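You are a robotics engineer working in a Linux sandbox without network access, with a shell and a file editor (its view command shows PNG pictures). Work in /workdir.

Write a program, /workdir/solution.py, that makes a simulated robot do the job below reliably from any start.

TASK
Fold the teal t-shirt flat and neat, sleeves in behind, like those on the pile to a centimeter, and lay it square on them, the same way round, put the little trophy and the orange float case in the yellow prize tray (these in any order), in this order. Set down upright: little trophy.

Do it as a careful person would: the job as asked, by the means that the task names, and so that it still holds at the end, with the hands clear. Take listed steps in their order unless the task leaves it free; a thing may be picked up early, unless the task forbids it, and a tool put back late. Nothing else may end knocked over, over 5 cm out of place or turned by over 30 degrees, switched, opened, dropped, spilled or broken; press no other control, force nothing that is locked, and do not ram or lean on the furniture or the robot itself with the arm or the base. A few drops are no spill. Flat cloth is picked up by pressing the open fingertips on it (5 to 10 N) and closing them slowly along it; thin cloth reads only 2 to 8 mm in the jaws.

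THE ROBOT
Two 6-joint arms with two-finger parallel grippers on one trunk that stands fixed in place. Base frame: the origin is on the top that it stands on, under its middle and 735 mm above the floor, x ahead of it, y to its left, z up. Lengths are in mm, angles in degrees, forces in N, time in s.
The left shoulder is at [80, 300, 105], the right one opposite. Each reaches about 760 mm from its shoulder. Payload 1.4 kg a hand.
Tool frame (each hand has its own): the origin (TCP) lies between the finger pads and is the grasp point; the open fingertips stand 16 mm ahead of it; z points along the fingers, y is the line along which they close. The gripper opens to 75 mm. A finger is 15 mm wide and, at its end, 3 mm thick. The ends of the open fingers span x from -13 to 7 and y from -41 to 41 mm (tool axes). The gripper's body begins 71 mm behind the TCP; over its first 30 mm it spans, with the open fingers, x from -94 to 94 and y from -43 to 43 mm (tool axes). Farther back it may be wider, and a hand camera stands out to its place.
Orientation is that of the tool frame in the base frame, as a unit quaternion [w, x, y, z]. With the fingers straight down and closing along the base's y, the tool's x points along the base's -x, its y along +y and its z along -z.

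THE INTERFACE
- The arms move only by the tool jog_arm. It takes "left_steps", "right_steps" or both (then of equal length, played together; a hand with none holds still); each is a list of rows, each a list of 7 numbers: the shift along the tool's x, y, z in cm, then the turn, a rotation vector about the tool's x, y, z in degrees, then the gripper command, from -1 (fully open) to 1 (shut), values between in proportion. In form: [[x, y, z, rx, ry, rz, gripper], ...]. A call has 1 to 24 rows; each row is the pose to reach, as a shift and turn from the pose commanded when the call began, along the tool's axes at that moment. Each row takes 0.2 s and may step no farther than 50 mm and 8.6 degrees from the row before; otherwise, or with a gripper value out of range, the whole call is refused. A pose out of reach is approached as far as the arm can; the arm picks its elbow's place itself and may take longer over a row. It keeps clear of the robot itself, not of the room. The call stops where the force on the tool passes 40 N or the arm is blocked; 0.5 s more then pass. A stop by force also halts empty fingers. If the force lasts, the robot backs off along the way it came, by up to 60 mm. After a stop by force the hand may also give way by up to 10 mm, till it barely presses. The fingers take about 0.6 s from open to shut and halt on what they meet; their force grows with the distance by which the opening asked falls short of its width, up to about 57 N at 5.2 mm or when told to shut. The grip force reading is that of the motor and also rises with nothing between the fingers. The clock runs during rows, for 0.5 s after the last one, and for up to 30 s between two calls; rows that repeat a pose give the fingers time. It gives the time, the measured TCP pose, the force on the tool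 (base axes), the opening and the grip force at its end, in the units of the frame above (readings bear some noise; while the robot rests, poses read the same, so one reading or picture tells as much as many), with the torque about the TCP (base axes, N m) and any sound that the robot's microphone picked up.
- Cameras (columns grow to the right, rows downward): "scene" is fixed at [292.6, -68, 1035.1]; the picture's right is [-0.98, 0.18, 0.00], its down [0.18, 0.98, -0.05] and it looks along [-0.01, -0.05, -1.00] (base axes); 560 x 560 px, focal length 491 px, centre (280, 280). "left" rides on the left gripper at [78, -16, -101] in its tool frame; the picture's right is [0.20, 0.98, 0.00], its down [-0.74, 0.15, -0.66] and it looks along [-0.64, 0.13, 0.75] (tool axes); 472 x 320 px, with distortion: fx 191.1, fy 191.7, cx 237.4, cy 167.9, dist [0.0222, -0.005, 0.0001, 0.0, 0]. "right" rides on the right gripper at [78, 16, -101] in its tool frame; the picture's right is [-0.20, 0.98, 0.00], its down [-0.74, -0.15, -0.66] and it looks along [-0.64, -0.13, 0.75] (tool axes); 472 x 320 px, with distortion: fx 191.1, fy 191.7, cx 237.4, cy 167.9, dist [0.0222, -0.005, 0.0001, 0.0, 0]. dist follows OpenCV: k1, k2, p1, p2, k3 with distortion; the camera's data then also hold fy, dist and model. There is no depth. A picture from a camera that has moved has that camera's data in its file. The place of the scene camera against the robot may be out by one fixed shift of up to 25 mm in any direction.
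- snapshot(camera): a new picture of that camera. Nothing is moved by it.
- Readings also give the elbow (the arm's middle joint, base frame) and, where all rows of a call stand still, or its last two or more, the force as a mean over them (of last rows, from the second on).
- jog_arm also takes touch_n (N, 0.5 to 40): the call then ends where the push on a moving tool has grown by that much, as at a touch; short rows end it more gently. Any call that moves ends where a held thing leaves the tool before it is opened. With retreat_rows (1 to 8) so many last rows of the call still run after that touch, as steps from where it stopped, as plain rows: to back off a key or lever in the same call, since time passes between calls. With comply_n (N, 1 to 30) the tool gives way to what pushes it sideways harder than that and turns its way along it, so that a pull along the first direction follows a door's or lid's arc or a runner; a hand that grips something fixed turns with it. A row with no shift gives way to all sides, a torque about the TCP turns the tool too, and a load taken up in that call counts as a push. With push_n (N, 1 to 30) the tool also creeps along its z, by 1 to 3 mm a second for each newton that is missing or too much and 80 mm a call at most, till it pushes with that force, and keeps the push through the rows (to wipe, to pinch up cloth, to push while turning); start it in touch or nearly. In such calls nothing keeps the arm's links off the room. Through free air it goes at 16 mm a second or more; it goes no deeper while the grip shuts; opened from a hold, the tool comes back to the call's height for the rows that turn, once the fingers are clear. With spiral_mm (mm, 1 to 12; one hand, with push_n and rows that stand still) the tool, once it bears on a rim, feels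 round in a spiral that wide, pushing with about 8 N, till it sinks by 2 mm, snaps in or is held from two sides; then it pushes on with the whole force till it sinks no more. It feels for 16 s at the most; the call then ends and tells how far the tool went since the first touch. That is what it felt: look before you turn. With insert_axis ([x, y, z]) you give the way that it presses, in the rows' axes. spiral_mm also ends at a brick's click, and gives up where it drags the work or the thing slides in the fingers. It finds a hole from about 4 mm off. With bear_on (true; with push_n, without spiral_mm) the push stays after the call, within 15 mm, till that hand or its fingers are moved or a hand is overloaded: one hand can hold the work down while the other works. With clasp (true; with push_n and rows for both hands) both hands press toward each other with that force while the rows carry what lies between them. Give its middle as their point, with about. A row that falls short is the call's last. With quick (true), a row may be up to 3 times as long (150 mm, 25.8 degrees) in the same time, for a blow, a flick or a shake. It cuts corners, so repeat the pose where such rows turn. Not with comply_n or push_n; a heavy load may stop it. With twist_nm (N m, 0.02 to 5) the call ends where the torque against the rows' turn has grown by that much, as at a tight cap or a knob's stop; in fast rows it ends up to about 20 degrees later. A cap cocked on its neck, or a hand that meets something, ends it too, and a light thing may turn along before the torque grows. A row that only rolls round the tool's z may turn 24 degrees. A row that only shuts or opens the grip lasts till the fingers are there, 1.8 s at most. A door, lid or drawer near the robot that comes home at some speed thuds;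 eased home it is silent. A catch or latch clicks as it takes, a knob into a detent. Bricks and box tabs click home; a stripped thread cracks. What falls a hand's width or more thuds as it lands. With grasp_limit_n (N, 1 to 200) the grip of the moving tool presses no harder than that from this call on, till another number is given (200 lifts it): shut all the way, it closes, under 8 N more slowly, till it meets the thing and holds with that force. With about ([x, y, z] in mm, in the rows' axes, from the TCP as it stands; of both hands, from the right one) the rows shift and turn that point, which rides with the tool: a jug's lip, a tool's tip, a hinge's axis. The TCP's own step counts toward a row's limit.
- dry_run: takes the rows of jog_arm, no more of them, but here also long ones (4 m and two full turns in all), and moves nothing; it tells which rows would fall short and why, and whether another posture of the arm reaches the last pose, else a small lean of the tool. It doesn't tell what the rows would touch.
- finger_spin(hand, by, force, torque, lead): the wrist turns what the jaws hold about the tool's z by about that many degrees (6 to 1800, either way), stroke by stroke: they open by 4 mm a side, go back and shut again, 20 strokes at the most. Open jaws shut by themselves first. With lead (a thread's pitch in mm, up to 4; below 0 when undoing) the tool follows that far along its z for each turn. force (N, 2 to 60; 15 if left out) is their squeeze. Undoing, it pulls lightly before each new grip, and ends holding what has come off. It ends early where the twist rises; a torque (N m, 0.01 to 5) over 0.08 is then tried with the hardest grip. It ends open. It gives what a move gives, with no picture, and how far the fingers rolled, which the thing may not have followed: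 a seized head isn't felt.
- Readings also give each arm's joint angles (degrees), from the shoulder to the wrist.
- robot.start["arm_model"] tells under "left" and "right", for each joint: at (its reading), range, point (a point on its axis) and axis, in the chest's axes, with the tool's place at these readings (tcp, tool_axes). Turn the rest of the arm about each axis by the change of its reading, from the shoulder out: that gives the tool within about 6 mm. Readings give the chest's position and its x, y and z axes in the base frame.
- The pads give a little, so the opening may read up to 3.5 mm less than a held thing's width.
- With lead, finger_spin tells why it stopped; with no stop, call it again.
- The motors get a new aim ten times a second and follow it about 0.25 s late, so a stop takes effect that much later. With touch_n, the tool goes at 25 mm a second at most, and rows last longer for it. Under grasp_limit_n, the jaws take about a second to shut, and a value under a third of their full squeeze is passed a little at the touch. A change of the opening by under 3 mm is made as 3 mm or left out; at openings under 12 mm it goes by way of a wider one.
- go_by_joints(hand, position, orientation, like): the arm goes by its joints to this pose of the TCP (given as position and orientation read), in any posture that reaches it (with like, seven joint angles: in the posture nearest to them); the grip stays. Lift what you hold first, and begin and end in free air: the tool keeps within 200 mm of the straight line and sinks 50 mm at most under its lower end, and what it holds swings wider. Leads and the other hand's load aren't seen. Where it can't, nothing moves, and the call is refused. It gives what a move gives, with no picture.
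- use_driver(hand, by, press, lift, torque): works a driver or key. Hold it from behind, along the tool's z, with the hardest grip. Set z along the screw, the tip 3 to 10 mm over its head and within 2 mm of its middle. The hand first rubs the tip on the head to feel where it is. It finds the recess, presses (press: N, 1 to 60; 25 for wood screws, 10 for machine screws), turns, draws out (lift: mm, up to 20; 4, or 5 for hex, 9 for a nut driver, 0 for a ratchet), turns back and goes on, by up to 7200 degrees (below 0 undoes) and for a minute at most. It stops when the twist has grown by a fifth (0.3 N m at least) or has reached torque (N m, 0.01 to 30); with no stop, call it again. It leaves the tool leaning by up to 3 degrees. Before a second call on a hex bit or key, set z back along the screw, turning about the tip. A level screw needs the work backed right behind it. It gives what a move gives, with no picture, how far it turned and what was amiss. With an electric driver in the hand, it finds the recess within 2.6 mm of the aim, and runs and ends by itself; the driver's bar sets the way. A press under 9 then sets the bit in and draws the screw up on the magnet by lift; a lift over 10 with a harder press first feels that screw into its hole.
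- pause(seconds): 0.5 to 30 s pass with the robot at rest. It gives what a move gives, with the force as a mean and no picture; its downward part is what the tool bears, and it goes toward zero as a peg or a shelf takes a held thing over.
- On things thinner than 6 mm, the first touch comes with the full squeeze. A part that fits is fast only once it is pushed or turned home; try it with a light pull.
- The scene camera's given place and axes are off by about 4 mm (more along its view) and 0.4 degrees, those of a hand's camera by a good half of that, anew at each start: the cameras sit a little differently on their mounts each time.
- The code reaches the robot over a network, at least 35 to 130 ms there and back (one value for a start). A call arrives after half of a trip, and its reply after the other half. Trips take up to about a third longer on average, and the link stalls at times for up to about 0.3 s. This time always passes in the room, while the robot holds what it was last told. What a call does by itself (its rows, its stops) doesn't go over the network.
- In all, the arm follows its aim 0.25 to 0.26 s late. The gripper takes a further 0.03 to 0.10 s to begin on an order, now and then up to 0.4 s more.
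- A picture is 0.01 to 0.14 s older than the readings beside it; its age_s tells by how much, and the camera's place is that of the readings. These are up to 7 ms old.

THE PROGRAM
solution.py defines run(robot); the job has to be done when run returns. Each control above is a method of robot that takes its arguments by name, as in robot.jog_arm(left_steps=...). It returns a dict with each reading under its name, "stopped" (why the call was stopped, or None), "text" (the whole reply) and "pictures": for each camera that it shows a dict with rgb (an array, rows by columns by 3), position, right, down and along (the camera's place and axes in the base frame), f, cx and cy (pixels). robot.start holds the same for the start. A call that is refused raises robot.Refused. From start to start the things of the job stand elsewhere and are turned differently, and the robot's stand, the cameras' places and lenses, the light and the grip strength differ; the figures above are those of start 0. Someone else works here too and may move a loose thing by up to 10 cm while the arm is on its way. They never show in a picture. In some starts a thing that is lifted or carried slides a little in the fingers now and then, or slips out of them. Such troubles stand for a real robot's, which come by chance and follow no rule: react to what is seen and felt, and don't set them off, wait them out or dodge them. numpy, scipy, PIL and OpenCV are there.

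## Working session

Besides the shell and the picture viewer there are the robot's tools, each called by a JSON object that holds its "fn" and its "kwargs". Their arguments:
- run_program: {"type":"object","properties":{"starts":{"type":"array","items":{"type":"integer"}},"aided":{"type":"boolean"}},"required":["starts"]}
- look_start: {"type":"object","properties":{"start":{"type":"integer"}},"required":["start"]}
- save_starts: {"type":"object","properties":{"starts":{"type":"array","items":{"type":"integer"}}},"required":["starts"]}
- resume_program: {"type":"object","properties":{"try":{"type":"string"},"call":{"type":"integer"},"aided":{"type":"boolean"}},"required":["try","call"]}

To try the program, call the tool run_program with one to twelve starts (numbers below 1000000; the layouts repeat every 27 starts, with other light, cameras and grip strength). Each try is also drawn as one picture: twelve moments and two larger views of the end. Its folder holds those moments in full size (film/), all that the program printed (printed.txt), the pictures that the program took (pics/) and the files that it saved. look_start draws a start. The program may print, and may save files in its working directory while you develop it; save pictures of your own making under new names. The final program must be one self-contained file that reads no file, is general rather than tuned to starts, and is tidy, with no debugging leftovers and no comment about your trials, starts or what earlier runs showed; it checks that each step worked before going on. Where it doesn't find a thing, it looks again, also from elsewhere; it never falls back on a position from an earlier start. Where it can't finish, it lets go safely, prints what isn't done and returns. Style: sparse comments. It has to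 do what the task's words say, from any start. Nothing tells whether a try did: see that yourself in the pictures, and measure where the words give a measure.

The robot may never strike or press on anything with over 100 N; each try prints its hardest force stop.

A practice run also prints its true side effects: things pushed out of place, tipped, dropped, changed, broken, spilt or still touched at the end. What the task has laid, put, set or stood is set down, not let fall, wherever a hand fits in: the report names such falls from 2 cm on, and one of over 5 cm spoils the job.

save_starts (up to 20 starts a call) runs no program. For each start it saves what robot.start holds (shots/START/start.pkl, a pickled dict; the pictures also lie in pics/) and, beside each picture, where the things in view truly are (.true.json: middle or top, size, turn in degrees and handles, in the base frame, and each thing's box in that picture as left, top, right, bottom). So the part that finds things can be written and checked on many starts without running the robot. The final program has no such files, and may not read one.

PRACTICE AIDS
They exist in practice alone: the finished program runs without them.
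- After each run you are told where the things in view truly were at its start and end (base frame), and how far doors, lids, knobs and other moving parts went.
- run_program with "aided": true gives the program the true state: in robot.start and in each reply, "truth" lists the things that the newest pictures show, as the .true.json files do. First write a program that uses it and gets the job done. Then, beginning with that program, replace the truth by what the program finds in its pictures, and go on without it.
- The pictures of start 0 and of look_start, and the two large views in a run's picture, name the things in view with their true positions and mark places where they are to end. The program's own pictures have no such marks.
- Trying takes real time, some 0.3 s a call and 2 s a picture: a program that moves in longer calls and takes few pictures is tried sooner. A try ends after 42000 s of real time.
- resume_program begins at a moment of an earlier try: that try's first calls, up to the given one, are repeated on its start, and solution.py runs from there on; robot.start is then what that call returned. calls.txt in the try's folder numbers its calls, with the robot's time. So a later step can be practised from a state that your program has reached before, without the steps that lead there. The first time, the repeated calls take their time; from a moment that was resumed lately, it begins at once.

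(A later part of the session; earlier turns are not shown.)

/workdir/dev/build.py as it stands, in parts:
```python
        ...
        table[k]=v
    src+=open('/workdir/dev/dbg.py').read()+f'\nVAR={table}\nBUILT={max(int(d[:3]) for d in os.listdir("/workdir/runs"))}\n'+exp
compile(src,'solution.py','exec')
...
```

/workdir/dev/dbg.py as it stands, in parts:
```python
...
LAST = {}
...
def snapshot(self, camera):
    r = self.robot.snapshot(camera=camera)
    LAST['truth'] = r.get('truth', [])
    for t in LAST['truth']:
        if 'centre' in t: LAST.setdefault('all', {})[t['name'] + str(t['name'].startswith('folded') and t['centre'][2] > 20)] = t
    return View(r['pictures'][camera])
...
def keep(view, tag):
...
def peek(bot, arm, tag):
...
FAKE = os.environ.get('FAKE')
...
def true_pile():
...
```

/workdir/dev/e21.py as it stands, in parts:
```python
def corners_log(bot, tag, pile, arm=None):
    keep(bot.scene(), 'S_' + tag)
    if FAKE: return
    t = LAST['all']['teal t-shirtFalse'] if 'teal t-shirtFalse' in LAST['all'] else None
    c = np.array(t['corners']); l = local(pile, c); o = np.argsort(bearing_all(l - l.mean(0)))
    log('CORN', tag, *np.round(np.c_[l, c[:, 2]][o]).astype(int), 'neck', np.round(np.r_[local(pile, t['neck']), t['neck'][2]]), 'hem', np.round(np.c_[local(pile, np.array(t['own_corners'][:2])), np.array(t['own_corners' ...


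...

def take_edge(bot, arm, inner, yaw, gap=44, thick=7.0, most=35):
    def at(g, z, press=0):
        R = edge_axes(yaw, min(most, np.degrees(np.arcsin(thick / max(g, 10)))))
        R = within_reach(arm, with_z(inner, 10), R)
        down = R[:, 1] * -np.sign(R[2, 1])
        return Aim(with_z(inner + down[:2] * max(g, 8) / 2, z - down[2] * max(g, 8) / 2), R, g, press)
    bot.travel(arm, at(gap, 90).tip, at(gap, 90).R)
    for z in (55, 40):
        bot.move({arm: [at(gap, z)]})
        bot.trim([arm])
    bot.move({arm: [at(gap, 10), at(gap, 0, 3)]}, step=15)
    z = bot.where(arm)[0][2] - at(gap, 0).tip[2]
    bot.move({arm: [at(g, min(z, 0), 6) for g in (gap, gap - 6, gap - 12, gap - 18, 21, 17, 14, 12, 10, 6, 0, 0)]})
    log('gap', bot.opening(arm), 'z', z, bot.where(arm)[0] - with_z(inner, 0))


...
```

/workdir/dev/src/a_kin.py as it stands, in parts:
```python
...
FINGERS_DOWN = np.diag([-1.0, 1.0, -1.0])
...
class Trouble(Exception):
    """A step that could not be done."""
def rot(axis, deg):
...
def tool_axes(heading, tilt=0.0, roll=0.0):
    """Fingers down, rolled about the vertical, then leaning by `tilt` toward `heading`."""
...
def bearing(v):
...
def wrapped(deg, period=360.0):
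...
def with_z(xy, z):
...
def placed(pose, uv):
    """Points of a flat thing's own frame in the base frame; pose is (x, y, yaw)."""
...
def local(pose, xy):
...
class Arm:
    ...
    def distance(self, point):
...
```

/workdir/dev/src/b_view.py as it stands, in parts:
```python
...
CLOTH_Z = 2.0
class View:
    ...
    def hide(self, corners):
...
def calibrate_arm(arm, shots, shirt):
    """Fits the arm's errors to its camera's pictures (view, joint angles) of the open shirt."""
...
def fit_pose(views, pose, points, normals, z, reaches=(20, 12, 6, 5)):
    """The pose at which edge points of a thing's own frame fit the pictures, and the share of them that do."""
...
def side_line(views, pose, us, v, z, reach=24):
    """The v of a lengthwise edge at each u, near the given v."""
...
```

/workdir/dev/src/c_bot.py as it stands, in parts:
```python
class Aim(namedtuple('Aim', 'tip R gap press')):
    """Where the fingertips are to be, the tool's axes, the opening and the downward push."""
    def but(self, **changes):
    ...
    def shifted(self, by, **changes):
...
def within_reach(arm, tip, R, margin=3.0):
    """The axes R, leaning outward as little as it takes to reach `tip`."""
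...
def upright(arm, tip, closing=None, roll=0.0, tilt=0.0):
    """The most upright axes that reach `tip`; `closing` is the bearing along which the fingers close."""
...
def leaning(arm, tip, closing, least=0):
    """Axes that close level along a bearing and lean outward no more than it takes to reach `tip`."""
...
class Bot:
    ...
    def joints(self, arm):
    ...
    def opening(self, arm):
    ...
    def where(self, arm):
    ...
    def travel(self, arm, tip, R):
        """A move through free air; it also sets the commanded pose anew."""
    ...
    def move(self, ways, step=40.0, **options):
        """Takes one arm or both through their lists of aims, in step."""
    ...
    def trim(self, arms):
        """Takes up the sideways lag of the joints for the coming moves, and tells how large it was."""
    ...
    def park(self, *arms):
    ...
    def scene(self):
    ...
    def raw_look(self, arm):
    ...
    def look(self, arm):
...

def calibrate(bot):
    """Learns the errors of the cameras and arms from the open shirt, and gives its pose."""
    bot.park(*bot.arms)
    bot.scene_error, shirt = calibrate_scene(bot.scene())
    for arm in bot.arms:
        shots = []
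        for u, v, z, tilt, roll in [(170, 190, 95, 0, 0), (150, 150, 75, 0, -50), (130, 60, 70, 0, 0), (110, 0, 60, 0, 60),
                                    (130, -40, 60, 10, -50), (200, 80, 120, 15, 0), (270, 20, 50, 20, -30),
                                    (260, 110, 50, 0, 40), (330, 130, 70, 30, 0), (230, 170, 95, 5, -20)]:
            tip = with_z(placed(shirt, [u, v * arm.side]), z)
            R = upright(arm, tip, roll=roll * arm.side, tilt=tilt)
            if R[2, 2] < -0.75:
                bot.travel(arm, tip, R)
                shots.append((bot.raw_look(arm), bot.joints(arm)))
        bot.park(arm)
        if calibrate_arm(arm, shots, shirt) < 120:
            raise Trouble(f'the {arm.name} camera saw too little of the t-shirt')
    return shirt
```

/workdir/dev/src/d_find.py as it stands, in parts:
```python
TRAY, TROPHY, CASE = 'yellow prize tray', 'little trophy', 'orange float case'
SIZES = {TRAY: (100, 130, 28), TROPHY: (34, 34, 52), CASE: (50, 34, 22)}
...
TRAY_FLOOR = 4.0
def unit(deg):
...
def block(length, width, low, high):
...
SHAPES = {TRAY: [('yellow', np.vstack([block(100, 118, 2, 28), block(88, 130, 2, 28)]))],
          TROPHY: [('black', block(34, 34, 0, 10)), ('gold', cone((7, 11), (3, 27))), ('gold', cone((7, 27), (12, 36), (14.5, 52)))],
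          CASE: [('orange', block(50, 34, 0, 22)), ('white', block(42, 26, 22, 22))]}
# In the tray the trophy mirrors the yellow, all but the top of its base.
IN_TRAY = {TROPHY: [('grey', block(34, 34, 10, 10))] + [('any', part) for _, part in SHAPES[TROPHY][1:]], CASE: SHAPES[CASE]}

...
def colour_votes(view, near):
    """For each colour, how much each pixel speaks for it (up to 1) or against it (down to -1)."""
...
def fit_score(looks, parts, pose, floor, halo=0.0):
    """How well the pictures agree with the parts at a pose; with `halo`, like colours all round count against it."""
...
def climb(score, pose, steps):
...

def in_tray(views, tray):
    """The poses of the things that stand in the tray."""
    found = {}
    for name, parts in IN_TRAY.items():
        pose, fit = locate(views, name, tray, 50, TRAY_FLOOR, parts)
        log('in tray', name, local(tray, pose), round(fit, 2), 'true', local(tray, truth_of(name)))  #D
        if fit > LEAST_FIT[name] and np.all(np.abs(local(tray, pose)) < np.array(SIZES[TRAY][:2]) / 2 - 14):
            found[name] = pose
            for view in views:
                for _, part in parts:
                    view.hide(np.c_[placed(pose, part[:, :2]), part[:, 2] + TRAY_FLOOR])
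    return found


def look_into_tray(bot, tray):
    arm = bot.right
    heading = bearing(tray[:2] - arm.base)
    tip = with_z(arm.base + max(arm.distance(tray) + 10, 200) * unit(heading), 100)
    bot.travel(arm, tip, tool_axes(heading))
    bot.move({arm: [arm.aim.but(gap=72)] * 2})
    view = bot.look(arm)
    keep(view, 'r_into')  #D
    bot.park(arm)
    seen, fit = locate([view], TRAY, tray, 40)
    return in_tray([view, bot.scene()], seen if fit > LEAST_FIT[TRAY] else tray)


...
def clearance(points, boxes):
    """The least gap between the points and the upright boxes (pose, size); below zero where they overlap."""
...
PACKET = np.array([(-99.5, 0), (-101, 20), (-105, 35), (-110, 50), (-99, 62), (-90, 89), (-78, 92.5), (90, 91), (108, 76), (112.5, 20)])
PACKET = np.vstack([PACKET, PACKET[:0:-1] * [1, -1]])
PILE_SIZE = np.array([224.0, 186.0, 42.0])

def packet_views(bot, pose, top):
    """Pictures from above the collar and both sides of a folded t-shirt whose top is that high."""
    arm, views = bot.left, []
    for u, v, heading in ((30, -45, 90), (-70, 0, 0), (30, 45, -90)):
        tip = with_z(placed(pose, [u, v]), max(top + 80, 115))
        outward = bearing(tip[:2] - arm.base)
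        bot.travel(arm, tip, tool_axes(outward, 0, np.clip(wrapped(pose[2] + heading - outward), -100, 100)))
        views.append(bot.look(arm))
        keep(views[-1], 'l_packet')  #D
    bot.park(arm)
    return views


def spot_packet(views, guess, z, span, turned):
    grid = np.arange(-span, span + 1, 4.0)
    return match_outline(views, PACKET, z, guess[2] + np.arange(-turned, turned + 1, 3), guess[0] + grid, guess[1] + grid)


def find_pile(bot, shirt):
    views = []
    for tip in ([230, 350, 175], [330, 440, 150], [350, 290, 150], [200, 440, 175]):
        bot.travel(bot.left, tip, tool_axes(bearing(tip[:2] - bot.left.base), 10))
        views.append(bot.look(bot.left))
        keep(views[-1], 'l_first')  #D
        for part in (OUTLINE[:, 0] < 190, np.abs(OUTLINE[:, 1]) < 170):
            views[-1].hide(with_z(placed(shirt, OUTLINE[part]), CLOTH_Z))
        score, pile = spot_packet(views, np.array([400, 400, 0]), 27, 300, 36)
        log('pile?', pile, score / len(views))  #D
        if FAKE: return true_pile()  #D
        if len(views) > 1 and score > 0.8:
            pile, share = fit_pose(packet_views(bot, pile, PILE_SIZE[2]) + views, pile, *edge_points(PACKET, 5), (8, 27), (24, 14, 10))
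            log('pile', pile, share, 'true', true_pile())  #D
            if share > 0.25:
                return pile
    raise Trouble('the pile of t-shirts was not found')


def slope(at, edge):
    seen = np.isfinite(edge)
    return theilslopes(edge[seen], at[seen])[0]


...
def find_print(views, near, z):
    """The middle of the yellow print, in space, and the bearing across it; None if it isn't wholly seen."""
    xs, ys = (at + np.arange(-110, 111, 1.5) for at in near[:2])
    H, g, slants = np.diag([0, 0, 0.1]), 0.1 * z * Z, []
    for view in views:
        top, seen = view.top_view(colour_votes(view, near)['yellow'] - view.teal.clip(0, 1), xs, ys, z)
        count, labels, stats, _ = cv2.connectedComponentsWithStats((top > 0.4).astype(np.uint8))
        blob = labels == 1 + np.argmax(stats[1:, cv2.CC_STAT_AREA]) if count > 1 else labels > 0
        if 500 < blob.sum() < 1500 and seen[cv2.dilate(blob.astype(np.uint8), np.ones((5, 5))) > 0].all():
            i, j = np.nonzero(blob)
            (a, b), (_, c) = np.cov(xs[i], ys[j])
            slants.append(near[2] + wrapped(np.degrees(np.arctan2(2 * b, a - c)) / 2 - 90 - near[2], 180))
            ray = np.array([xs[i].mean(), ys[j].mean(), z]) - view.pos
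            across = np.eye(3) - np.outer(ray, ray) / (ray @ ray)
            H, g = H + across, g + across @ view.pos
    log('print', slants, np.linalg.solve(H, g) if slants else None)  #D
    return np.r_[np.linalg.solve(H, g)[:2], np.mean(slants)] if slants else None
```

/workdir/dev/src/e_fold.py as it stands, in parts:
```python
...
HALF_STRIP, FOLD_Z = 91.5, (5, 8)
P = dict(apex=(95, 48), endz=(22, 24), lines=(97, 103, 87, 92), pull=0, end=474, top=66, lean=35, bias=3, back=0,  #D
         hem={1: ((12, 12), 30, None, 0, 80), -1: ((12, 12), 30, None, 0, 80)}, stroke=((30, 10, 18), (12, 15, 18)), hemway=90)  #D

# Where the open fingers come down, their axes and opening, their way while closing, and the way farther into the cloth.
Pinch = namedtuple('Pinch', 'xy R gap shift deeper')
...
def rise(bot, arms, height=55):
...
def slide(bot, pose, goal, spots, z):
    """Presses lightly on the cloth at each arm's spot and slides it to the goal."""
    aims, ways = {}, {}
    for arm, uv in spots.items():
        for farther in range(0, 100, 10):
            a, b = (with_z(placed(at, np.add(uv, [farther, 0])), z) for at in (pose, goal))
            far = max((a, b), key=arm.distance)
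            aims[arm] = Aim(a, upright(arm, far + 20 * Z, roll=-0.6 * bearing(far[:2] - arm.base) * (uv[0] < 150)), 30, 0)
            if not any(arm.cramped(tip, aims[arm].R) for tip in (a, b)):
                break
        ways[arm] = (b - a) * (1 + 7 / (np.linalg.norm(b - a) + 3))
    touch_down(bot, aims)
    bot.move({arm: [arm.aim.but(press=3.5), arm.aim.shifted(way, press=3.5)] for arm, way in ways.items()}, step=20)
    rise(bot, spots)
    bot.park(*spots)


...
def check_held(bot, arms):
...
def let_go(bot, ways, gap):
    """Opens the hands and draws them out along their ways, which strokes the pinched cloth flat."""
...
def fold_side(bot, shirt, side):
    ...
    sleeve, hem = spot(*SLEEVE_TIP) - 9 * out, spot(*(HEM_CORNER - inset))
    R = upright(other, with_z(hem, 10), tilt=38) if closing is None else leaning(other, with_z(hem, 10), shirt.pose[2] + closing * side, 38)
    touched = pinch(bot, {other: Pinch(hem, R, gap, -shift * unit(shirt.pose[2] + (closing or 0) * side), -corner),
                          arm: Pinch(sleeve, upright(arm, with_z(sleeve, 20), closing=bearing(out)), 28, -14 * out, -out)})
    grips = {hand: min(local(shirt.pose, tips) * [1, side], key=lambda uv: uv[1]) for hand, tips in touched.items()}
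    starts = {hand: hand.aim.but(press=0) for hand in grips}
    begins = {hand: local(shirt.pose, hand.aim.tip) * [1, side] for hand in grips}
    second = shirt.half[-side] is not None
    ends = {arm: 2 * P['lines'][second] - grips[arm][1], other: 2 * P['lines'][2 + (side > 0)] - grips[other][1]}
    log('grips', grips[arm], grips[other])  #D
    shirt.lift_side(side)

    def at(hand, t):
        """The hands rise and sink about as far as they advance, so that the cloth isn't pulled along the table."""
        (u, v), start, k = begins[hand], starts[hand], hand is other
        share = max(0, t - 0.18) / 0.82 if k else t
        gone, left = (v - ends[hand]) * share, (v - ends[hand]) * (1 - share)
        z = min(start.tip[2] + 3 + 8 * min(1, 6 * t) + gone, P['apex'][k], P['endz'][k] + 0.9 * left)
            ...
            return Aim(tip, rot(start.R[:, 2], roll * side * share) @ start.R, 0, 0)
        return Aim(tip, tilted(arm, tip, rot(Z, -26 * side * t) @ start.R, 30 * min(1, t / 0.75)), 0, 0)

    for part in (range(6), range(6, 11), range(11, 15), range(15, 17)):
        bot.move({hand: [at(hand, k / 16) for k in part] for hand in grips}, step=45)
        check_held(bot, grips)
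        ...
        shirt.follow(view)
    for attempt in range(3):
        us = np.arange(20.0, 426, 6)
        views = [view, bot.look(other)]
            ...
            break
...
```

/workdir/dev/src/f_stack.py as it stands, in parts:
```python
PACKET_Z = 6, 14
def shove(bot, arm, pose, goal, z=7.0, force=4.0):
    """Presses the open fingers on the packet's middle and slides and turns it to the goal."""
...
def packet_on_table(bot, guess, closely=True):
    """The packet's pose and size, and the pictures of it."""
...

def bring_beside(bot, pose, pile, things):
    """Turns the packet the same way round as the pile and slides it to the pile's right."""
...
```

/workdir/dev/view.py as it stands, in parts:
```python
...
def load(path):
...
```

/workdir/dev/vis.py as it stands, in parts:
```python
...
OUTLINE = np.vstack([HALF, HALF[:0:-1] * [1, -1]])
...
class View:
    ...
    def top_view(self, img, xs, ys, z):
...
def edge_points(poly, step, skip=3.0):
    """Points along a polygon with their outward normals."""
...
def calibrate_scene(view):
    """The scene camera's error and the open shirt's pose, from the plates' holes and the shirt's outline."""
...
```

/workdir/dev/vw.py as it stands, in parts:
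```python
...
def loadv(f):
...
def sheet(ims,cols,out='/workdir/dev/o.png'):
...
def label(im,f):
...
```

```bash
cd /workdir; python3 - <<'E'
s=open('dev/src/d_find.py').read()
s=s.replace("('grey', block(34, 34, 10, 10))","('grey', block(30, 30, 12, 12))")
a=s.index('def in_tray('); b=s.index('def look_into_tray(')
s=s[:a]+'''def in_tray(views, tray):
    """The poses of the things that stand in the tray; the first picture is a close one."""
    found = {}
    poses = [np.r_[placed(tray, [u, v]), yaw] for u in range(-27, 28, 9) for v in range(-45, 46, 9) for yaw in range(0, 180, 30)]
    for name, count, least in ((TROPHY, 1, 0.15), (CASE, 2, 0.35)):
        looks = [(view, colour_votes(view, tray)) for view in views[:count]]

        def score(pose):
            return fit_score(looks, IN_TRAY[name], pose, TRAY_FLOOR, halo=0.3)

        fit, pose = max((climb(score, pose, [4, 2, 1]) for pose in sorted(poses, key=score)[-4:]), key=lambda fit: fit[0])
        log('in tray', name, local(tray, pose), round(fit, 2), 'true', local(tray, truth_of(name)))  #D
        if fit > least and np.all(np.abs(local(tray, pose)) < np.array(SIZES[TRAY][:2]) / 2 - 14):
            found[name] = pose
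            for _, part in SHAPES[name]:
                views[0].hide(np.c_[placed(pose, part[:, :2]), part[:, 2] + TRAY_FLOOR])
    return found


'''+s[b:]
open('dev/src/d_find.py','w').write(s)
E
cat > /tmp/h.py <<'E'
import sys; sys.argv=sys.argv[:1]
exec(open('/workdir/dev/vw.py').read())
def ld(f):
    v=loadv(f); d=pickle.load(open(f[:-4]+'.pkl','rb')); v.free=d['free'].astype(np.float32); return v,{t['name']:t for t in d['all'].values()}
for f in sorted(glob.glob('/workdir/runs/025*/v/*r_set.png')):
    v,a=ld(f); g=[x for x in sorted(glob.glob(os.path.dirname(f)+'/*S_survey.png')) if x>f][0]
    tr=np.r_[a[TRAY]['centre'][:2],a[TRAY]['yaw']]
    truth_of=lambda n:np.array(a[n]['centre'])
    out=[f.split('/')[-3][4:]]
    def log(_,name,p,fit,__,t): out.extend([name[-5:],'IN ' if np.all(np.abs(t)<[45,60]) else 'out',fit,'err',round(np.linalg.norm(p-t)),'|'])
    t0=time.time(); in_tray([v,ld(g)[0]],tr); print(*out,round(time.time()-t0,1))
E
python3 /tmp/h.py
```

```text
start0 rophy out -0.81 err 257 |  case IN  0.8 err 2 | 0.8
start0 rophy IN  0.55 err 3 |  case IN  0.64 err 1 | 0.5
start12 rophy IN  0.6 err 2 |  case out -0.3 err 184 | 0.6
start12 rophy IN  0.66 err 3 |  case IN  0.45 err 4 | 0.6
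start15 rophy out -0.61 err 272 |  case IN  0.81 err 2 | 0.6
start15 rophy IN  0.74 err 4 |  case IN  0.82 err 2 | 0.5
start16 rophy IN  0.68 err 3 |  case out -0.46 err 288 | 0.5
start16 rophy IN  0.69 err 33 |  case IN  0.73 err 3 | 0.5
start2 rophy out -0.73 err 143 |  case IN  0.8 err 3 | 0.6
start2 rophy IN  0.64 err 5 |  case IN  0.76 err 3 | 0.6
start20 rophy IN  0.58 err 4 |  case out -0.27 err 143 | 0.5
start22 rophy IN  0.56 err 3 |  case out -0.25 err 180 | 0.5
start25 rophy IN  0.57 err 6 |  case out -0.41 err 260 | 0.5
start25 rophy IN  0.27 err 6 |  case IN  0.8 err 4 | 0.5
start26 rophy IN  0.71 err 2 |  case out -0.4 err 308 | 0.5
start6 rophy out -0.72 err 269 |  case IN  0.7 err 2 | 0.5
start6 rophy IN  0.68 err 2 |  case IN  0.72 err 1 | 0.6
start7 rophy IN  0.64 err 2 |  case out -0.22 err 110 | 0.5
start9 rophy IN  0.52 err 3 |  case out -0.41 err 255 | 0.6
```

```bash
cd /workdir; cat > /tmp/h.py <<'E'
import sys; sys.argv=sys.argv[:1]
exec(open('/workdir/dev/vw.py').read())
def log(*a): pass
def ld(f):
    v=loadv(f); d=pickle.load(open(f[:-4]+'.pkl','rb')); v.free=d['free'].astype(np.float32); return v,d['all']
ims=[]
for r in sorted(glob.glob('/workdir/runs/025*')):
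    fs=sorted(glob.glob(r+'/v/*.png')); k=[i for i,f in enumerate(fs) if 'S_survey' in f][0]
    V=[ld(f) for f in fs[:k]]; a=V[-1][1]; t=a['folded teal t-shirtTrue']; fr=np.r_[t['centre'][:2],t['yaw']-90]; lo=a['folded teal t-shirtFalse']
    views=[v for v,_ in V]
    for v in views: v.free[:235]=1
    l=[x for x in open(r+'/log.txt') if '] pile [' in x][-1]; p=np.array(l.split('[')[2].split(']')[0].split(),float)
    fish=find_print(views,np.r_[placed(fr,[45,0]),fr[2]],42)
    print(r[-7:],len(views),'outline',local(fr,p),round(p[2]-fr[2],1),l.split(']')[2].split()[0][:4],'low',local(fr,lo['centre']),lo['yaw']-t['yaw'],'fish',None if fish is None else (local(fr,fish),round(fish[2]-fr[2],1)))
    ims.append(label(views[-2].top_view(views[-2].rgb,np.arange(-130,130,1.),np.arange(-120,120,1.),42,fr)[0][:,:,::-1].copy(),fs[0]))
sheet(ims,6)
E
python3 /tmp/h.py
```

```text
Traceback (most recent call last):
  File "/tmp/h.py", line 14, in <module>
    print(r[-7:],len(views),'outline',local(fr,p),round(p[2]-fr[2],1),l.split(']')[2].split()[0][:4],'low',local(fr,lo['centre']),lo['yaw']-t['yaw'],'fish',None if fish is None else (local(fr,fish),round(fish[2]-fr[2],1)))
                                                        ~^^^
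IndexError: index 2 is out of bounds for axis 0 with size 2
```

View /workdir/dev/o.png

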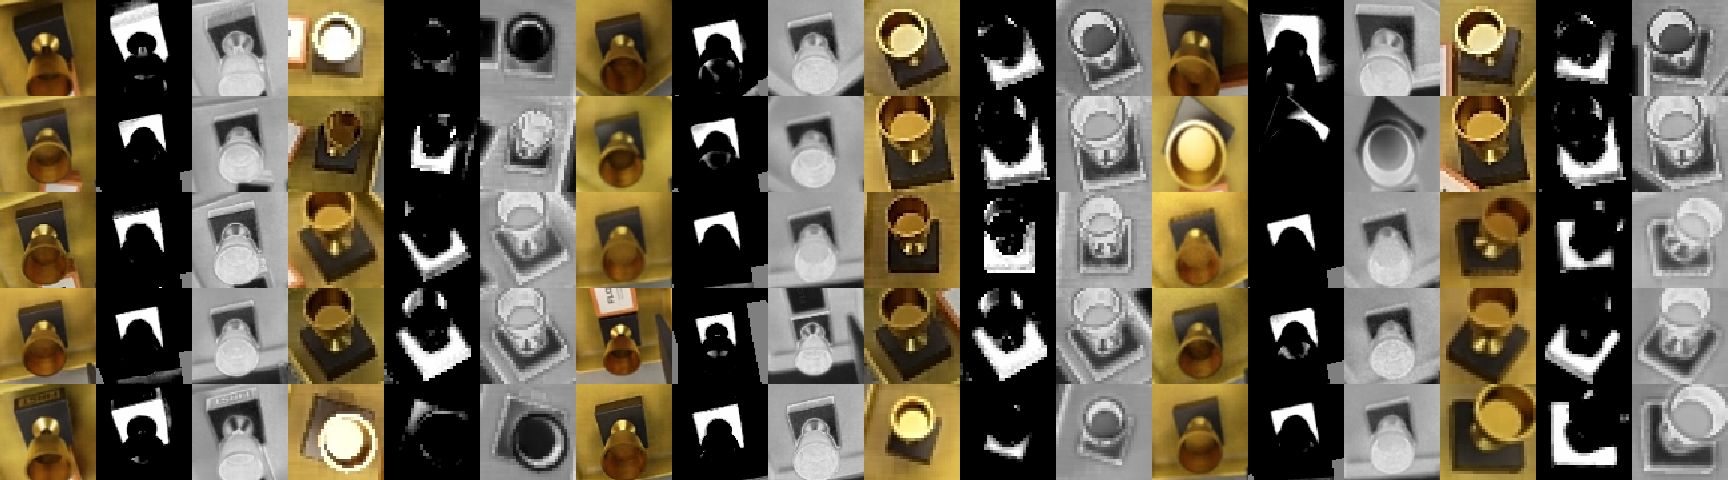

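```bash
cd /workdir; grep -h "\] pile" runs/025_start0/log.txt | head -4; sed -i "s/l=\[x for x in open(r+'\/log.txt') if '\] pile \[' in x\]\[-1\]/l=[x for x in open(r+'\/log.txt') if x.split('] ',1)[-1].startswith('pile [')][-1]/" /tmp/h.py; python3 /tmp/h.py
```

```text
[77] pile? [408. 436.   6.] 0.604594822998539
[80] pile? [412. 436.   6.] 0.7025392002657699
[93] pile [414.6 433.1   5.9] 0.7430555555555556 true [414. 431.   7.]
[1288] STATE halfheld centre [361.2  -0.8] neck [474.2   1.7] top 39.0 corners [450.4  38.8 448.1 -24.2 393.4  43.  352.1 -10.8] pile [334.4 474.3   6.7] [334.4 467.3   3.7]
_start0 5 outline [0.9 2. ] -1.1 0.74 low [-0.9 -6.9] -3.0 fish (array([41.5, -1.4]), np.float64(0.9))
start12 5 outline [-0.8 -2.6] -0.3 0.65 low [-0.7 -7. ] -2.0 fish (array([39.5, -5.1]), np.float64(1.9))
start15 5 outline [ 0.1 -2.3] 0.0 0.80 low [-1.2 -8. ] -2.0 fish (array([39.7, -4.1]), np.float64(1.4))
start16 6 outline [0.9 0.8] -0.7 0.73 low [ 2. -1.] -3.0 fish (array([41.9, -2.2]), np.float64(0.7))
_start2 5 outline [-0.1 -3.5] -1.4 0.65 low [-1.5 -8.9] -3.0 fish (array([41.1, -6.4]), np.float64(0.8))
start20 5 outline [1.9 0.3] -1.0 0.79 low [ 1. -1.] -3.0 fish (array([42.9, -2.1]), np.float64(1.2))
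start22 5 outline [ 2.6 -0.3] -0.7 0.78 low [-0.7 -7. ] -3.0 fish (array([43.6, -3. ]), np.float64(1.0))
start25 5 outline [0.1 1. ] -0.6 0.81 low [-1.3 -7.9] -3.0 fish (array([40.2, -1.4]), np.float64(0.5))
start26 5 outline [ 0.3 -3.4] -1.1 0.84 low [-1.4 -7.9] -3.0 fish (array([41.4, -5.3]), np.float64(0.8))
_start6 5 outline [ 0.2 -2.8] -0.7 0.69 low [ 2.  -0.9] -3.0 fish None
_start7 9 outline [-0.2  1.3] -1.4 0.75 low [ 5.2 -7.6] -3.0 fish (array([40. , -2.5]), np.float64(0.8))
_start9 5 outline [0.8 1.8] -0.5 0.70 low [-1.  -7.9] -2.0 fish (array([41.5, -0.3]), np.float64(1.6))
```

View /workdir/dev/o.png

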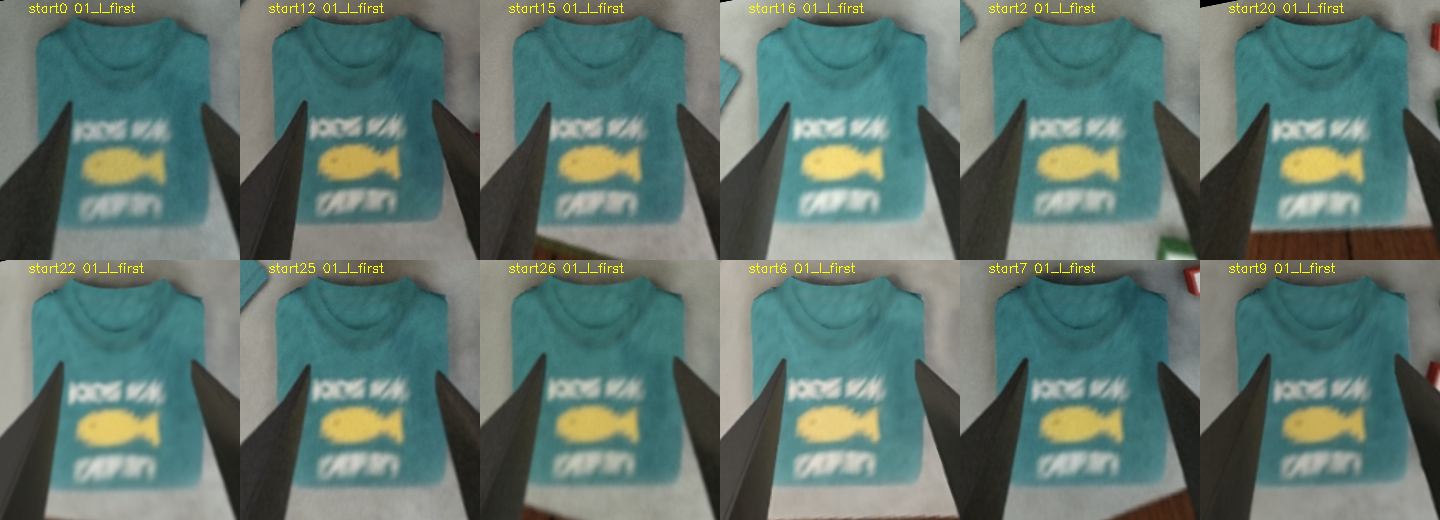

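```bash
cd /workdir; python3 - <<'E'
s=open('dev/src/d_find.py').read()
a=s.index('def packet_views('); b=s.index('def spot_packet(')
s=s[:a]+'''# Where the fingertips go over a folded t-shirt, and which way the camera looks: for its edges, and for its print.
EDGE_LOOKS, PRINT_LOOKS = ((30, -45, 90), (-70, 0, 0), (30, 45, -90)), ((42, -8, -75), (42, 8, 75))


def packet_views(bot, pose, top, looks=EDGE_LOOKS):
    """Pictures from above a folded t-shirt whose top is that high."""
    arm, views = bot.left, []
    for u, v, heading in looks:
        tip = with_z(placed(pose, [u, v]), max(top + 80, 115))
        outward = bearing(tip[:2] - arm.base)
        bot.travel(arm, tip, tool_axes(outward, 0, np.clip(wrapped(pose[2] + heading - outward), -100, 100)))
        if arm.aim.gap < 70:
            bot.move({arm: [arm.aim.but(gap=72)] * 2})
        views.append(bot.look(arm))
        keep(views[-1], 'l_packet')  #D
    bot.park(arm)
    return views


'''+s[b:]
a=s.index('def find_pile('); b=s.index('def slope(')
s=s[:a]+'''def fit_pile(bot, pile):
    """The pose of the pile's top t-shirt from close by; None if it isn't near there."""
    for _ in range(3):
        views = packet_views(bot, pile, PILE_SIZE[2])
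        if FAKE: return true_pile()  #D
        rough = spot_packet(views, pile, 27, 112, 30)[1]
        seen, share = fit_pose(views, rough, *edge_points(PACKET, 5), (8, 27), (24, 14, 10))
        log('pile', seen, share, 'true', true_pile())  #D
        moved, pile = np.linalg.norm(seen[:2] - pile[:2]), seen
        if share > 0.45 and moved < 30:
            return pile
    return None


def find_pile(bot, shirt):
    views = []
    for tip in ([230, 350, 175], [330, 440, 150], [350, 290, 150], [200, 440, 175]):
        bot.travel(bot.left, tip, tool_axes(bearing(tip[:2] - bot.left.base), 10))
        views.append(bot.look(bot.left))
        keep(views[-1], 'l_first')  #D
        for part in (OUTLINE[:, 0] < 190, np.abs(OUTLINE[:, 1]) < 170):
            views[-1].hide(with_z(placed(shirt, OUTLINE[part]), CLOTH_Z))
        score, pile = spot_packet(views, np.array([400, 400, 0]), 27, 300, 36)
        log('pile?', pile, score / len(views))  #D
        if FAKE: return true_pile()  #D
        pile = fit_pile(bot, pile) if len(views) > 1 and score > 0.8 else None
        if pile is not None:
            return pile
    raise Trouble('the pile of t-shirts was not found')


'''+s[b:]
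s=s.replace("if 500 < blob.sum() < 1500 and","if 600 < blob.sum() < 1900 and")
open('dev/src/d_find.py','w').write(s)

s=open('dev/src/f_stack.py').read()
a=s.index('def bring_beside(')
s=s[:a]+'''def move_packet(bot, pose, goal, closely=False):
    shove(bot, min(bot.arms, key=lambda arm: max(arm.distance(pose), arm.distance(goal))), pose, goal)
    return packet_on_table(bot, goal, closely)


def beside(pile):
    return np.r_[placed(pile, [0, -272]), pile[2]]


def turn_round(bot, pose, pile, things):
    """Slides the packet to a free place and turns it about the same way round as the pile."""
    spots = np.stack(np.meshgrid(np.arange(220, 380, 10.0), np.arange(-80, 160, 10.0)), -1).reshape(-1, 2)
    room = min(spots, key=lambda xy: 10 * max(0, 170 - clearance(xy, things)) + 0.2 * np.linalg.norm(xy - beside(pile)[:2])
               + max(0, min(arm.distance(xy) for arm in bot.arms) - 360))
    pose = move_packet(bot, pose, np.r_[room, pose[2]])[0]
    for _ in range(4):
        pose = move_packet(bot, pose, np.r_[room, pile[2]])[0]
        if abs(wrapped(pile[2] - pose[2])) < 20:
            return pose
    raise Trouble('the folded t-shirt could not be turned round')


def bring_beside(bot, pose, pile):
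    """Slides the packet square to the pile's right."""
    for _ in range(4):
        pose, size, views = move_packet(bot, pose, beside(pile), True)
        angle, off = abs(wrapped(pile[2] - pose[2])), np.abs(local(beside(pile), pose))
        if angle < 2.5 and off[0] < 7 and off[1] < 15:
            break
    if angle > 10 or off.max() > 30:
        raise Trouble('the folded t-shirt could not be brought to the pile')
    return pose, size, views


def edge_axes(yaw, lean):
    """Closing across the packet, with the fingers leaning toward its middle."""
    return rot(Z, yaw - 90) @ rot(Y, -lean) @ rot(Z, 90) @ FINGERS_DOWN


def take_edge(bot, arm, inner, yaw, wide=44):
    """Pinches the packet's left edge whole: one fingertip presses at `inner`, the other closes along the table."""
    def at(gap, z, press=0):
        R = within_reach(arm, with_z(inner, 10), edge_axes(yaw, min(35, np.degrees(np.arcsin(7 / max(gap, 10))))))
        half = R[:, 1] * np.sign(R[:2, 1] @ unit(yaw + 90)) * max(gap, 8) / 2
        return Aim(with_z(inner + half[:2], z + abs(half[2])), R, gap, press)

    bot.travel(arm, *at(wide, 90)[:2])
    for z in (55, 40):
        bot.move({arm: [at(wide, z)]})
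        bot.trim([arm])
    bot.move({arm: [at(wide, 10), at(wide, 0, 3)]}, step=15)
    z = min(0, bot.where(arm)[0][2] - at(wide, 0).tip[2])
    bot.move({arm: [at(gap, z, 6) for gap in (wide, 38, 32, 26, 21, 17, 14, 12, 10, 6, 0, 0)]})
    log('edge gap', bot.opening(arm), 'z', z, bot.where(arm)[0] - with_z(inner, 0))  #D


def draw_onto_pile(bot, pose, views, pile):
    """Takes the packet by its left edge, lifts that edge over the pile and draws the rest after it."""
    arm, along = bot.left, P['along']
    edge = side_line(views, pose, np.arange(-28.0, 13, 4), 94, PACKET_Z)
    if FAKE: edge = np.full(9, 94)  #D
    if np.isfinite(edge).sum() < 3:
        raise Trouble('the left edge of the folded t-shirt was not seen')
    for bite in (30, 33, 36):
        take_edge(bot, arm, placed(pose, [along, np.nanmedian(edge) - bite]), pose[2])
        if bot.opening(arm) > 2.5:
            break
        bot.move({arm: [arm.aim.shifted(z * Z, gap=44, press=0) for z in (3, 4, 70)]})
    else:
        raise Trouble('the folded t-shirt could not be gripped')
    peek(bot, arm, 'edge'); corners_log(bot, 'edge', pile)  #D
    first, last = (local(frame, bot.where(arm)[0])[1] for frame in (pile, pose))
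    last += P['slack']
    for part in (((first, 30), (first + 10, 100), (first + 50, 150), (-50, 155)), ((last - 60, 150),),
                 ((last - 26, 112), (last - 10, 75), (last, 56))):
        bot.move({arm: [Aim(with_z(placed(pile, [along, v]), z), edge_axes(pile[2], 30), 0, 0) for v, z in part]}, step=25)
        check_held(bot, [arm])
        bot.trim([arm])
        peek(bot, arm, 'over')  #D
    log('CORN hand', local(pile, bot.where(arm)[0]), last)  #D
    let_go(bot, {arm: 25 * unit(pile[2] + 90)}, 24)
    corners_log(bot, 'laid', pile)  #D


def stroke(bot, xy, way, yaw):
    """Presses lightly on the t-shirt that lies on the pile, and draws its cloth along by about `way`."""
    arm = bot.left
    a = with_z(xy, 48)
    b = a + with_z(way * (1 + P['lag'] / np.linalg.norm(way)), 0)
    R = leaning(arm, max((a, b), key=arm.distance) + 12 * Z, yaw + 90)
    bot.travel(arm, a + 80 * Z, R)
    bot.move({arm: [Aim(a + 45 * Z, R, 24, 0)]})
    bot.trim([arm])
    bot.move({arm: [Aim(a + 10 * Z, R, 24, 0), Aim(a, R, 24, 2)]}, step=15)
    level = bot.where(arm)[0][2]
    bot.move({arm: [Aim(with_z(p, level), R, 24, 3) for p in (a, b)]}, step=10)
    log('CORN stroke', placed(np.r_[0, 0, -yaw], way), 'hand', placed(np.r_[0, 0, -yaw], (bot.where(arm)[0] - a)[:2]), level)  #D
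    rise(bot, [arm], 60)


def print_pose(bot, pose, z):
    seen = find_print(packet_views(bot, pose, z + 8, PRINT_LOOKS), np.r_[placed(pose, [42, 0]), pose[2]], z)
    if FAKE: return np.r_[placed(pose, [42, 0]) + (z > 30) * 7, pose[2]]  #D
    if seen is None:
        seen = find_print(packet_views(bot, pose, z + 30, EDGE_LOOKS + PRINT_LOOKS), np.r_[placed(pose, [42, 0]), pose[2]], z)
    if seen is None:
        raise Trouble('the print of the folded t-shirt was not seen')
    return seen


def square_up(bot, pile, middle):
    """Strokes the t-shirt on the pile into its place; `middle` is its pose in the frame of its print."""
    spots = np.array([(u, v) for u in (-62, 70) for v in (-56, 56)], float)
    for attempt in range(4):
        seen = print_pose(bot, pile, 62)
        pose = np.r_[placed(seen, middle[:2]), seen[2] + middle[2]]
        ways = placed(pile, spots) - placed(pose, spots)
        miss = np.linalg.norm(ways, axis=1)
        log('on pile', local(pile, pose), round(wrapped(pose[2] - pile[2]), 1), miss); corners_log(bot, 'onpile', pile)  #D
        if attempt == 3 or miss.max() < P['near']:
            return miss.max()
        outward = (ways * (placed(pose, spots) - pose[:2])).sum(1) / np.linalg.norm(spots, axis=1)
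        for k in np.argsort(-outward - miss)[:2]:
            if miss[k] > 4:
                stroke(bot, placed(pose, spots[k]), ways[k], pile[2])


def stack(bot, pose, pile, things):
    pose = turn_round(bot, pose, pile, things)
    pile = fit_pile(bot, pile)
    if pile is None:
        raise Trouble('the pile of t-shirts is not where it was')
    pose, size, views = bring_beside(bot, pose, pile)
    seen = print_pose(bot, pose, 22)
    log('fish in packet', local(pose, seen), wrapped(seen[2] - pose[2])); corners_log(bot, 'before', pile)  #D
    draw_onto_pile(bot, pose, views, pile)
    miss = square_up(bot, pile, np.r_[local(seen, pose), pose[2] - seen[2]])
    packet_views(bot, pile, 70)  #D
    if miss > 10:
        raise Trouble(f'it lies {miss:.0f} mm off the pile')
    if np.nanmax(np.abs(size - PILE_SIZE[:2])) > 14:
        raise Trouble(f'it is folded to {size[0]:.0f} by {size[1]:.0f} mm, unlike those on the pile')
'''
open('dev/src/f_stack.py','w').write(s)

s=open('dev/src/e_fold.py').read()
a=s.index('P = dict('); b=s.index('# Where the open fingers')
s=s[:a]+'''P = dict(apex=(95, 48), endz=(22, 24), lines=(102, 107, 91, 92), end=474, top=66, lean=35, bias=2, back=0, along=-8, slack=0, lag=14, near=6.5,  #D
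         hem={1: ((14.5, 6), 28, 105, 14, 0), -1: ((14.5, 6), 28, 105, 14, 0)}, stroke=((30, 10, 18), (12, 15, 18)), hemway=90)  #D

'''+s[b:]
a=s.index('    for attempt in range(3):\n        us = np.arange(20.0, 426, 6)'); b=s.index('    ways = {}\n')
s=s[:a]+"    keep(view, 'S_held'); peek(bot, other, 'held'); log('held', np.array([local(shirt.pose, bot.where(h)[0])[1] * side for h in (arm, other)]), np.array([*ends.values()]))  #D\n"+s[b:]
s=s.replace("""    ends = {arm: 2 * P['lines'][second] - grips[arm][1], other: 2 * P['lines'][2 + (side > 0)] - grips[other][1]}
""","""    lines = np.array([P['lines'][second], P['lines'][2 + (side > 0)]], float)
    if second:
        lines += np.clip(0.7 * (HALF_STRIP - 1 - np.array([shirt.half[-side][a:b].mean() for a, b in ((40, 180), (260, 400))])), -6, 6)
    ends = {hand: 2 * line - grips[hand][1] for hand, line in zip((arm, other), lines)}
""")
s=s.replace("log('grips', grips[arm], grips[other])","log('grips', grips[arm], grips[other], 'lines', lines)")
open('dev/src/e_fold.py','w').write(s)

s=open('dev/dbg.py').read()
e=open('dev/e21.py').read()
s+=e[:e.index('def take_edge')]
s=s.replace("t = LAST['all']['teal t-shirtFalse'] if 'teal t-shirtFalse' in LAST['all'] else None","if 'teal t-shirtFalse' not in LAST.get('all', {}): return\n    t = LAST['all']['teal t-shirtFalse']")
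s=s.replace("if 'centre' in t: LAST.setdefault('all', {})[t['name'] + str(t['name'].startswith('folded') and t['centre'][2] > 20)] = t","if 'centre' in t: LAST.setdefault('all', {})[t['name'] + str(t['name'].startswith('folded') and t['centre'][2] > 20)] = t")
open('dev/dbg.py','w').write(s)

s=open('dev/src/c_bot.py').read()
a=s.index('def calibrate(bot')
s=s[:a]+'''def calibration_shots(bot, arm, shirt):
    shots = []
    for u, v, z, tilt, roll in [(170, 190, 95, 0, 0), (150, 150, 75, 0, -50), (130, 60, 70, 0, 0), (110, 0, 60, 0, 60),
                                (130, -40, 60, 10, -50), (200, 80, 120, 15, 0), (270, 20, 50, 20, -30),
                                (260, 110, 50, 0, 40), (330, 130, 70, 30, 0), (230, 170, 95, 5, -20)]:
        tip = with_z(placed(shirt, [u, v * arm.side]), z)
        R = upright(arm, tip, roll=roll * arm.side, tilt=tilt)
        if R[2, 2] < -0.75:
            bot.travel(arm, tip, R)
            shots.append((bot.raw_look(arm), bot.joints(arm)))
    bot.park(arm)
    return shots


def calibrate(bot):
    """Learns the errors of the cameras and arms from the open shirt, and gives its pose."""
    bot.park(*bot.arms)
    for _ in range(3):
        bot.scene_error = np.zeros(6)
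        bot.scene_error, shirt = calibrate_scene(bot.scene())
        shots = [calibration_shots(bot, arm, shirt) for arm in bot.arms]
        again, share = fit_pose([bot.scene()], shirt, *edge_points(OUTLINE, 6), CLOTH_Z)
        log('cal again', again - shirt, share)  #D
        if FAKE: again, share = shirt, 1  #D
        if share > 0.5 and np.abs(again - shirt).max() < 3:
            if min(calibrate_arm(arm, own, shirt) for arm, own in zip(bot.arms, shots)) >= 120:
                return shirt
    raise Trouble("the hands' cameras saw too little of the open t-shirt")
'''
open('dev/src/c_bot.py','w').write(s)
E
python3 dev/build.py; time python3 dev/fake.py 0 15 26 20 2>&1 | grep -v "track\|search\|fold \|gaps\|in tray\|close" | cut -c1-140 | head -120
```

```text
[3] cal again [ 0.  0. -0.] 0.989247311827957
[5] cal [-0.4  2.7 -5.2 -0.1 -0.9  0.2] [-0.  -0.2  0.1  0.1 -0.1 -0.1  0.  -0.  -0.   0.2  0.5  0.   1.6 -0.7 -0.7  0.1 -0.   0.   0.2 -0. 
[5] pile? [632. 268. -30.] 0.09145848276536374
[6] goal [75. 55.  0.] 5.223780053017394
[7] grips [101.7 239.5] [418.9 141.8] lines [102.  91.]
[7] held [-35.5  40.2] [-35.5  40.2]
[7] goal [ 75. -55.   0.] 6.05
[8] grips [101.7 239.4] [418.9 141.8] lines [106.  91.]
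[8] held [-27.5  40.1] [-27.5  40.1]
[9] corners [ 9. 91.] [  9. -91.] grips [28.4 74.9] [ 28.  -73.5] middle 0.0
[10] shove left [436. -55. 180.] [370. 150. 180.] level 1.0539840353295684 tilt 18.37499999999999
[10] shove left [370. 150. 180.] [370. 150.   7.] level 0.7678152081445013 tilt 0.0
[11] shove left [370. 150.   7.] [447.1 161.    7. ] level 1.3359950437479515 tilt 0.0
[11] print [] None
[11] fish in packet [42.  0.] 0.0
[12] edge gap 3.5 z -2.608428326694357 [-6.1  9.5  0.7]
[13] CORN hand [-8.  74.2] 74.19435914854421
[14] print [] None
[14] on pile [7.8 6.1] 0.0 [9.9 9.9 9.9 9.9]
[14] CORN stroke [-7.8 -6.1] hand [-20.2 -14.9] 44.60349439316142
[14] CORN stroke [-7.8 -6.1] hand [-20.  -15.8] 44.06329660662192
[14] print [] None
[14] on pile [7.8 6.1] 0.0 [9.9 9.9 9.9 9.9]
[14] CORN stroke [-7.8 -6.1] hand [-20.2 -14.9] 44.60349439316142
[14] CORN stroke [-7.8 -6.1] hand [-20.  -15.8] 44.06329660662192
[15] print [] None
[15] on pile [7.8 6.1] 0.0 [9.9 9.9 9.9 9.9]
[15] CORN stroke [-7.8 -6.1] hand [-20.2 -14.9] 44.60349439316142
[15] CORN stroke [-7.8 -6.1] hand [-20.  -15.8] 44.06329660662192
[15] print [] None
[15] on pile [7.8 6.1] 0.0 [9.9 9.9 9.9 9.9]
[16] grip orange float case [ 505.  -306.     2.1] gap 3.5 tilt 6.000000000000026
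[20] tray [ 244. -208.  -28.] -0.9497505304894395 true [ 319. -295.   68.] slot [ -0. -22.]
[20] set [-2.2 -0.1 -3.9] 3.5
[22] grip orange float case [ 505.  -306.     2.1] gap 3.5 tilt 6.000000000000026
[26] tray [ 244. -208.  -28.] -0.9497505304894395 true [ 319. -295.   68.] slot [ -0. -22.]
[26] set [-2.2 -0.1 -3.9] 3.5
[2] cal again [-0.   0.1 -0. ] 0.985663082437276
[4] cal [-11.9  -2.6  -5.7   0.4  -0.4  -0.4] [ 0.1 -0.3  0.1 -0.1 -0.2  0.   0.   0.   0.   0.2  0.5  0.   0.6 -1.1 -0.3  0.1 -0.1 -0.   0.
[4] pile? [628. 260. -30.] 0.11240929811832695
[5] goal [ 75. -55.   0.] 5.023404877625956
[5] grips [101.7 239.4] [419.  141.9] lines [102.  92.]
[6] held [-35.4  42.1] [-35.4  42.1]
[6] goal [90. 30.  0.] 17.22697566742141
[7] grips [101.6 239. ] [418.6 141.3] lines [106.  90.]
[7] held [-27.1  38.6] [-27.1  38.6]
[7] corners [ 9. 91.] [  9. -91.] grips [28.  73.6] [ 28.1 -74.4] middle 0.0
[8] shove left [451.  30. 180.] [340. -80. 180.] level 0.976704473275003 tilt 9.37500000000001
[9] shove right [340. -80. 180.] [340. -80.  16.] level 0.4861718395510799 tilt 0.0
[9] shove left [340. -80.  16.] [471.    4.5  16. ] level 0.5356181572825758 tilt 16.87500000000001
[10] print [] None
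[10] fish in packet [42.  0.] 0.0
[10] edge gap 3.5 z -2.4091966754537335 [-10.8  13.    0.9]
[11] CORN hand [-8.  79.5] 79.4555366963774
[11] print [] None
[11] on pile [8.7 4.8] 0.0 [9.9 9.9 9.9 9.9]
[11] CORN stroke [-8.7 -4.8] hand [-21.8  -9.9] 44.55428188629448
[11] CORN stroke [-8.7 -4.8] hand [-22.  -10.8] 45.25669019361947
[11] print [] None
[11] on pile [8.7 4.8] 0.0 [9.9 9.9 9.9 9.9]
[11] CORN stroke [-8.7 -4.8] hand [-21.8  -9.9] 44.55428188629448
[12] CORN stroke [-8.7 -4.8] hand [-22.  -10.8] 45.25669019361947
[12] print [] None
[12] on pile [8.7 4.8] 0.0 [9.9 9.9 9.9 9.9]
[12] CORN stroke [-8.7 -4.8] hand [-21.8  -9.9] 44.55428188629448
[12] CORN stroke [-8.7 -4.8] hand [-22.  -10.8] 45.25669019361947
[12] print [] None
[12] on pile [8.7 4.8] 0.0 [9.9 9.9 9.9 9.9]
[13] grip orange float case [ 377. -485.    2.] gap 3.5 tilt 0.0
[14] tray [  38.5 -397.   -21. ] 0.0 true [ 196. -431.   87.] slot [  0. -22.]
[14] set [-0.7  0.9 -2.9] 3.5
[16] grip orange float case [ 377. -485.    2.] gap 3.5 tilt 0.0
[17] tray [  38.5 -397.   -21. ] 0.0 true [ 196. -431.   87.] slot [  0. -22.]
[17] set [-0.7  0.9 -2.9] 3.5
[2] cal again [ 0. -0.  0.] 1.0
[4] cal [-3.  -1.8 -4.4  0.1 -0.1  0.1] [-0.  -0.3  0.1  0.1 -0.1 -0.   0.  -0.   0.   0.2  0.5  0.   1.1 -1.8 -0.6  0.1 -0.   0.   0.1  0.1
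[4] pile? [632. 264. -27.] 0.10702613132451874
[5] goal [80. 45.  0.] 9.106350424207877
[5] grips [101.7 239.3] [418.7 141.5] lines [102.  91.]
[6] held [-35.3  40.5] [-35.3  40.5]
[6] goal [ 75. -55.   0.] 5.753747659175118
[7] grips [101.7 239.4] [419.  141.9] lines [106.  91.]
[7] held [-27.5  40. ] [-27.5  40. ]
[8] corners [ 9. 91.] [  9. -91.] grips [28.4 74.9] [ 28.  -73.4] middle 0.0
[8] shove right [436. -55. 180.] [320.  50. 180.] level 0.8929000295572429 tilt 3.37499999999996
[9] shove left [320.  50. 180.] [320.  50.  17.] level 0.5149096542005651 tilt 0.0
[9] shove left [320.  50.  17.] [509.5  96.9  17. ] level 0.31127789230171565 tilt 14.999999999999996
[10] print [] None
[10] fish in packet [42.  0.] 0.0
[10] edge gap 3.5 z -2.25315521407072 [-10.1  10.6   0.9]
[11] CORN hand [-8.  77.1] 77.04800520889191
[11] print [] None
[11] on pile [8.7 4.6] 0.0 [9.9 9.9 9.9 9.9]
[11] CORN stroke [-8.7 -4.6] hand [-22.3 -10.2] 44.28565753706414
[11] CORN stroke [-8.7 -4.6] hand [-22.4 -11.1] 44.56985589055669
[12] print [] None
[12] on pile [8.7 4.6] 0.0 [9.9 9.9 9.9 9.9]
[12] CORN stroke [-8.7 -4.6] hand [-22.3 -10.2] 44.28565753706414
[12] CORN stroke [-8.7 -4.6] hand [-22.4 -11.1] 44.56985589055669
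[12] print [] None
[12] on pile [8.7 4.6] 0.0 [9.9 9.9 9.9 9.9]
[12] CORN stroke [-8.7 -4.6] hand [-22.3 -10.2] 44.28565753706414
[12] CORN stroke [-8.7 -4.6] hand [-22.4 -11.1] 44.56985589055669
[12] print [] None
[12] on pile [8.7 4.6] 0.0 [9.9 9.9 9.9 9.9]
[13] grip little trophy [ 398.  -285.     1.8] gap 3.5 tilt 0.0
[14] tray [  72.5 -364.5   -4. ] -0.06258100300831893 true [ 224. -353.   90.] slot [  0. -22.]
[14] set [-1.   0.3 -2.8] 3.5
[16] grip orange float case [ 523.  -210.     2.2] gap 3.5 tilt 11.999999999999988
[37] tray [ 108.  -374.8   80. ] -0.2730959360333361 true [ 224. -353.   90.] slot [  0. -34.]
[37] set [-2.8  0.7 -3.3] 3.5
[2] cal again [ 0. -0.  0.] 0.996415770609319
[4] cal [-9.6 -3.2 -9.5 -0.2 -0.4 -0. ] [ 0.1 -0.2  0.1  0.2 -0.1 -0.   0.  -0.  -0.   0.2  0.5  0.   1.3 -1.3 -0.9  0.1 -0.  -0.   0.2 -0.1
[4] pile? [628. 260. -30.] 0.08581784576489788
[5] goal [75. 55.  0.] 5.615552897767545
[5] grips [101.7 239.4] [418.9 141.8] lines [102.  91.]
[6] held [-35.4  40.2] [-35.4  40.2]
[6] goal [ 75. -55.   0.] 6.05
[6] grips [101.7 239.5] [419.  141.9] lines [106.  91.]
[7] held [-27.5  40. ] [-27.6  40. ]
real	1m46.396s
user	1m43.603s
sys	0m3.396s
```

```bash
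cd /workdir
B="dict(hem={1:((14.5,6),28,105,14,0),-1:((11.5,11.5),22,None,0,80)})"; C="dict(hem={1:((11.5,11.5),22,None,0,80),-1:((11.5,11.5),22,None,0,80)})"
python3 dev/build.py "3:$B" "8:$B" "17:$B" "5:$C" "11:$C" "19:$C"
```

```text
(no output)
```

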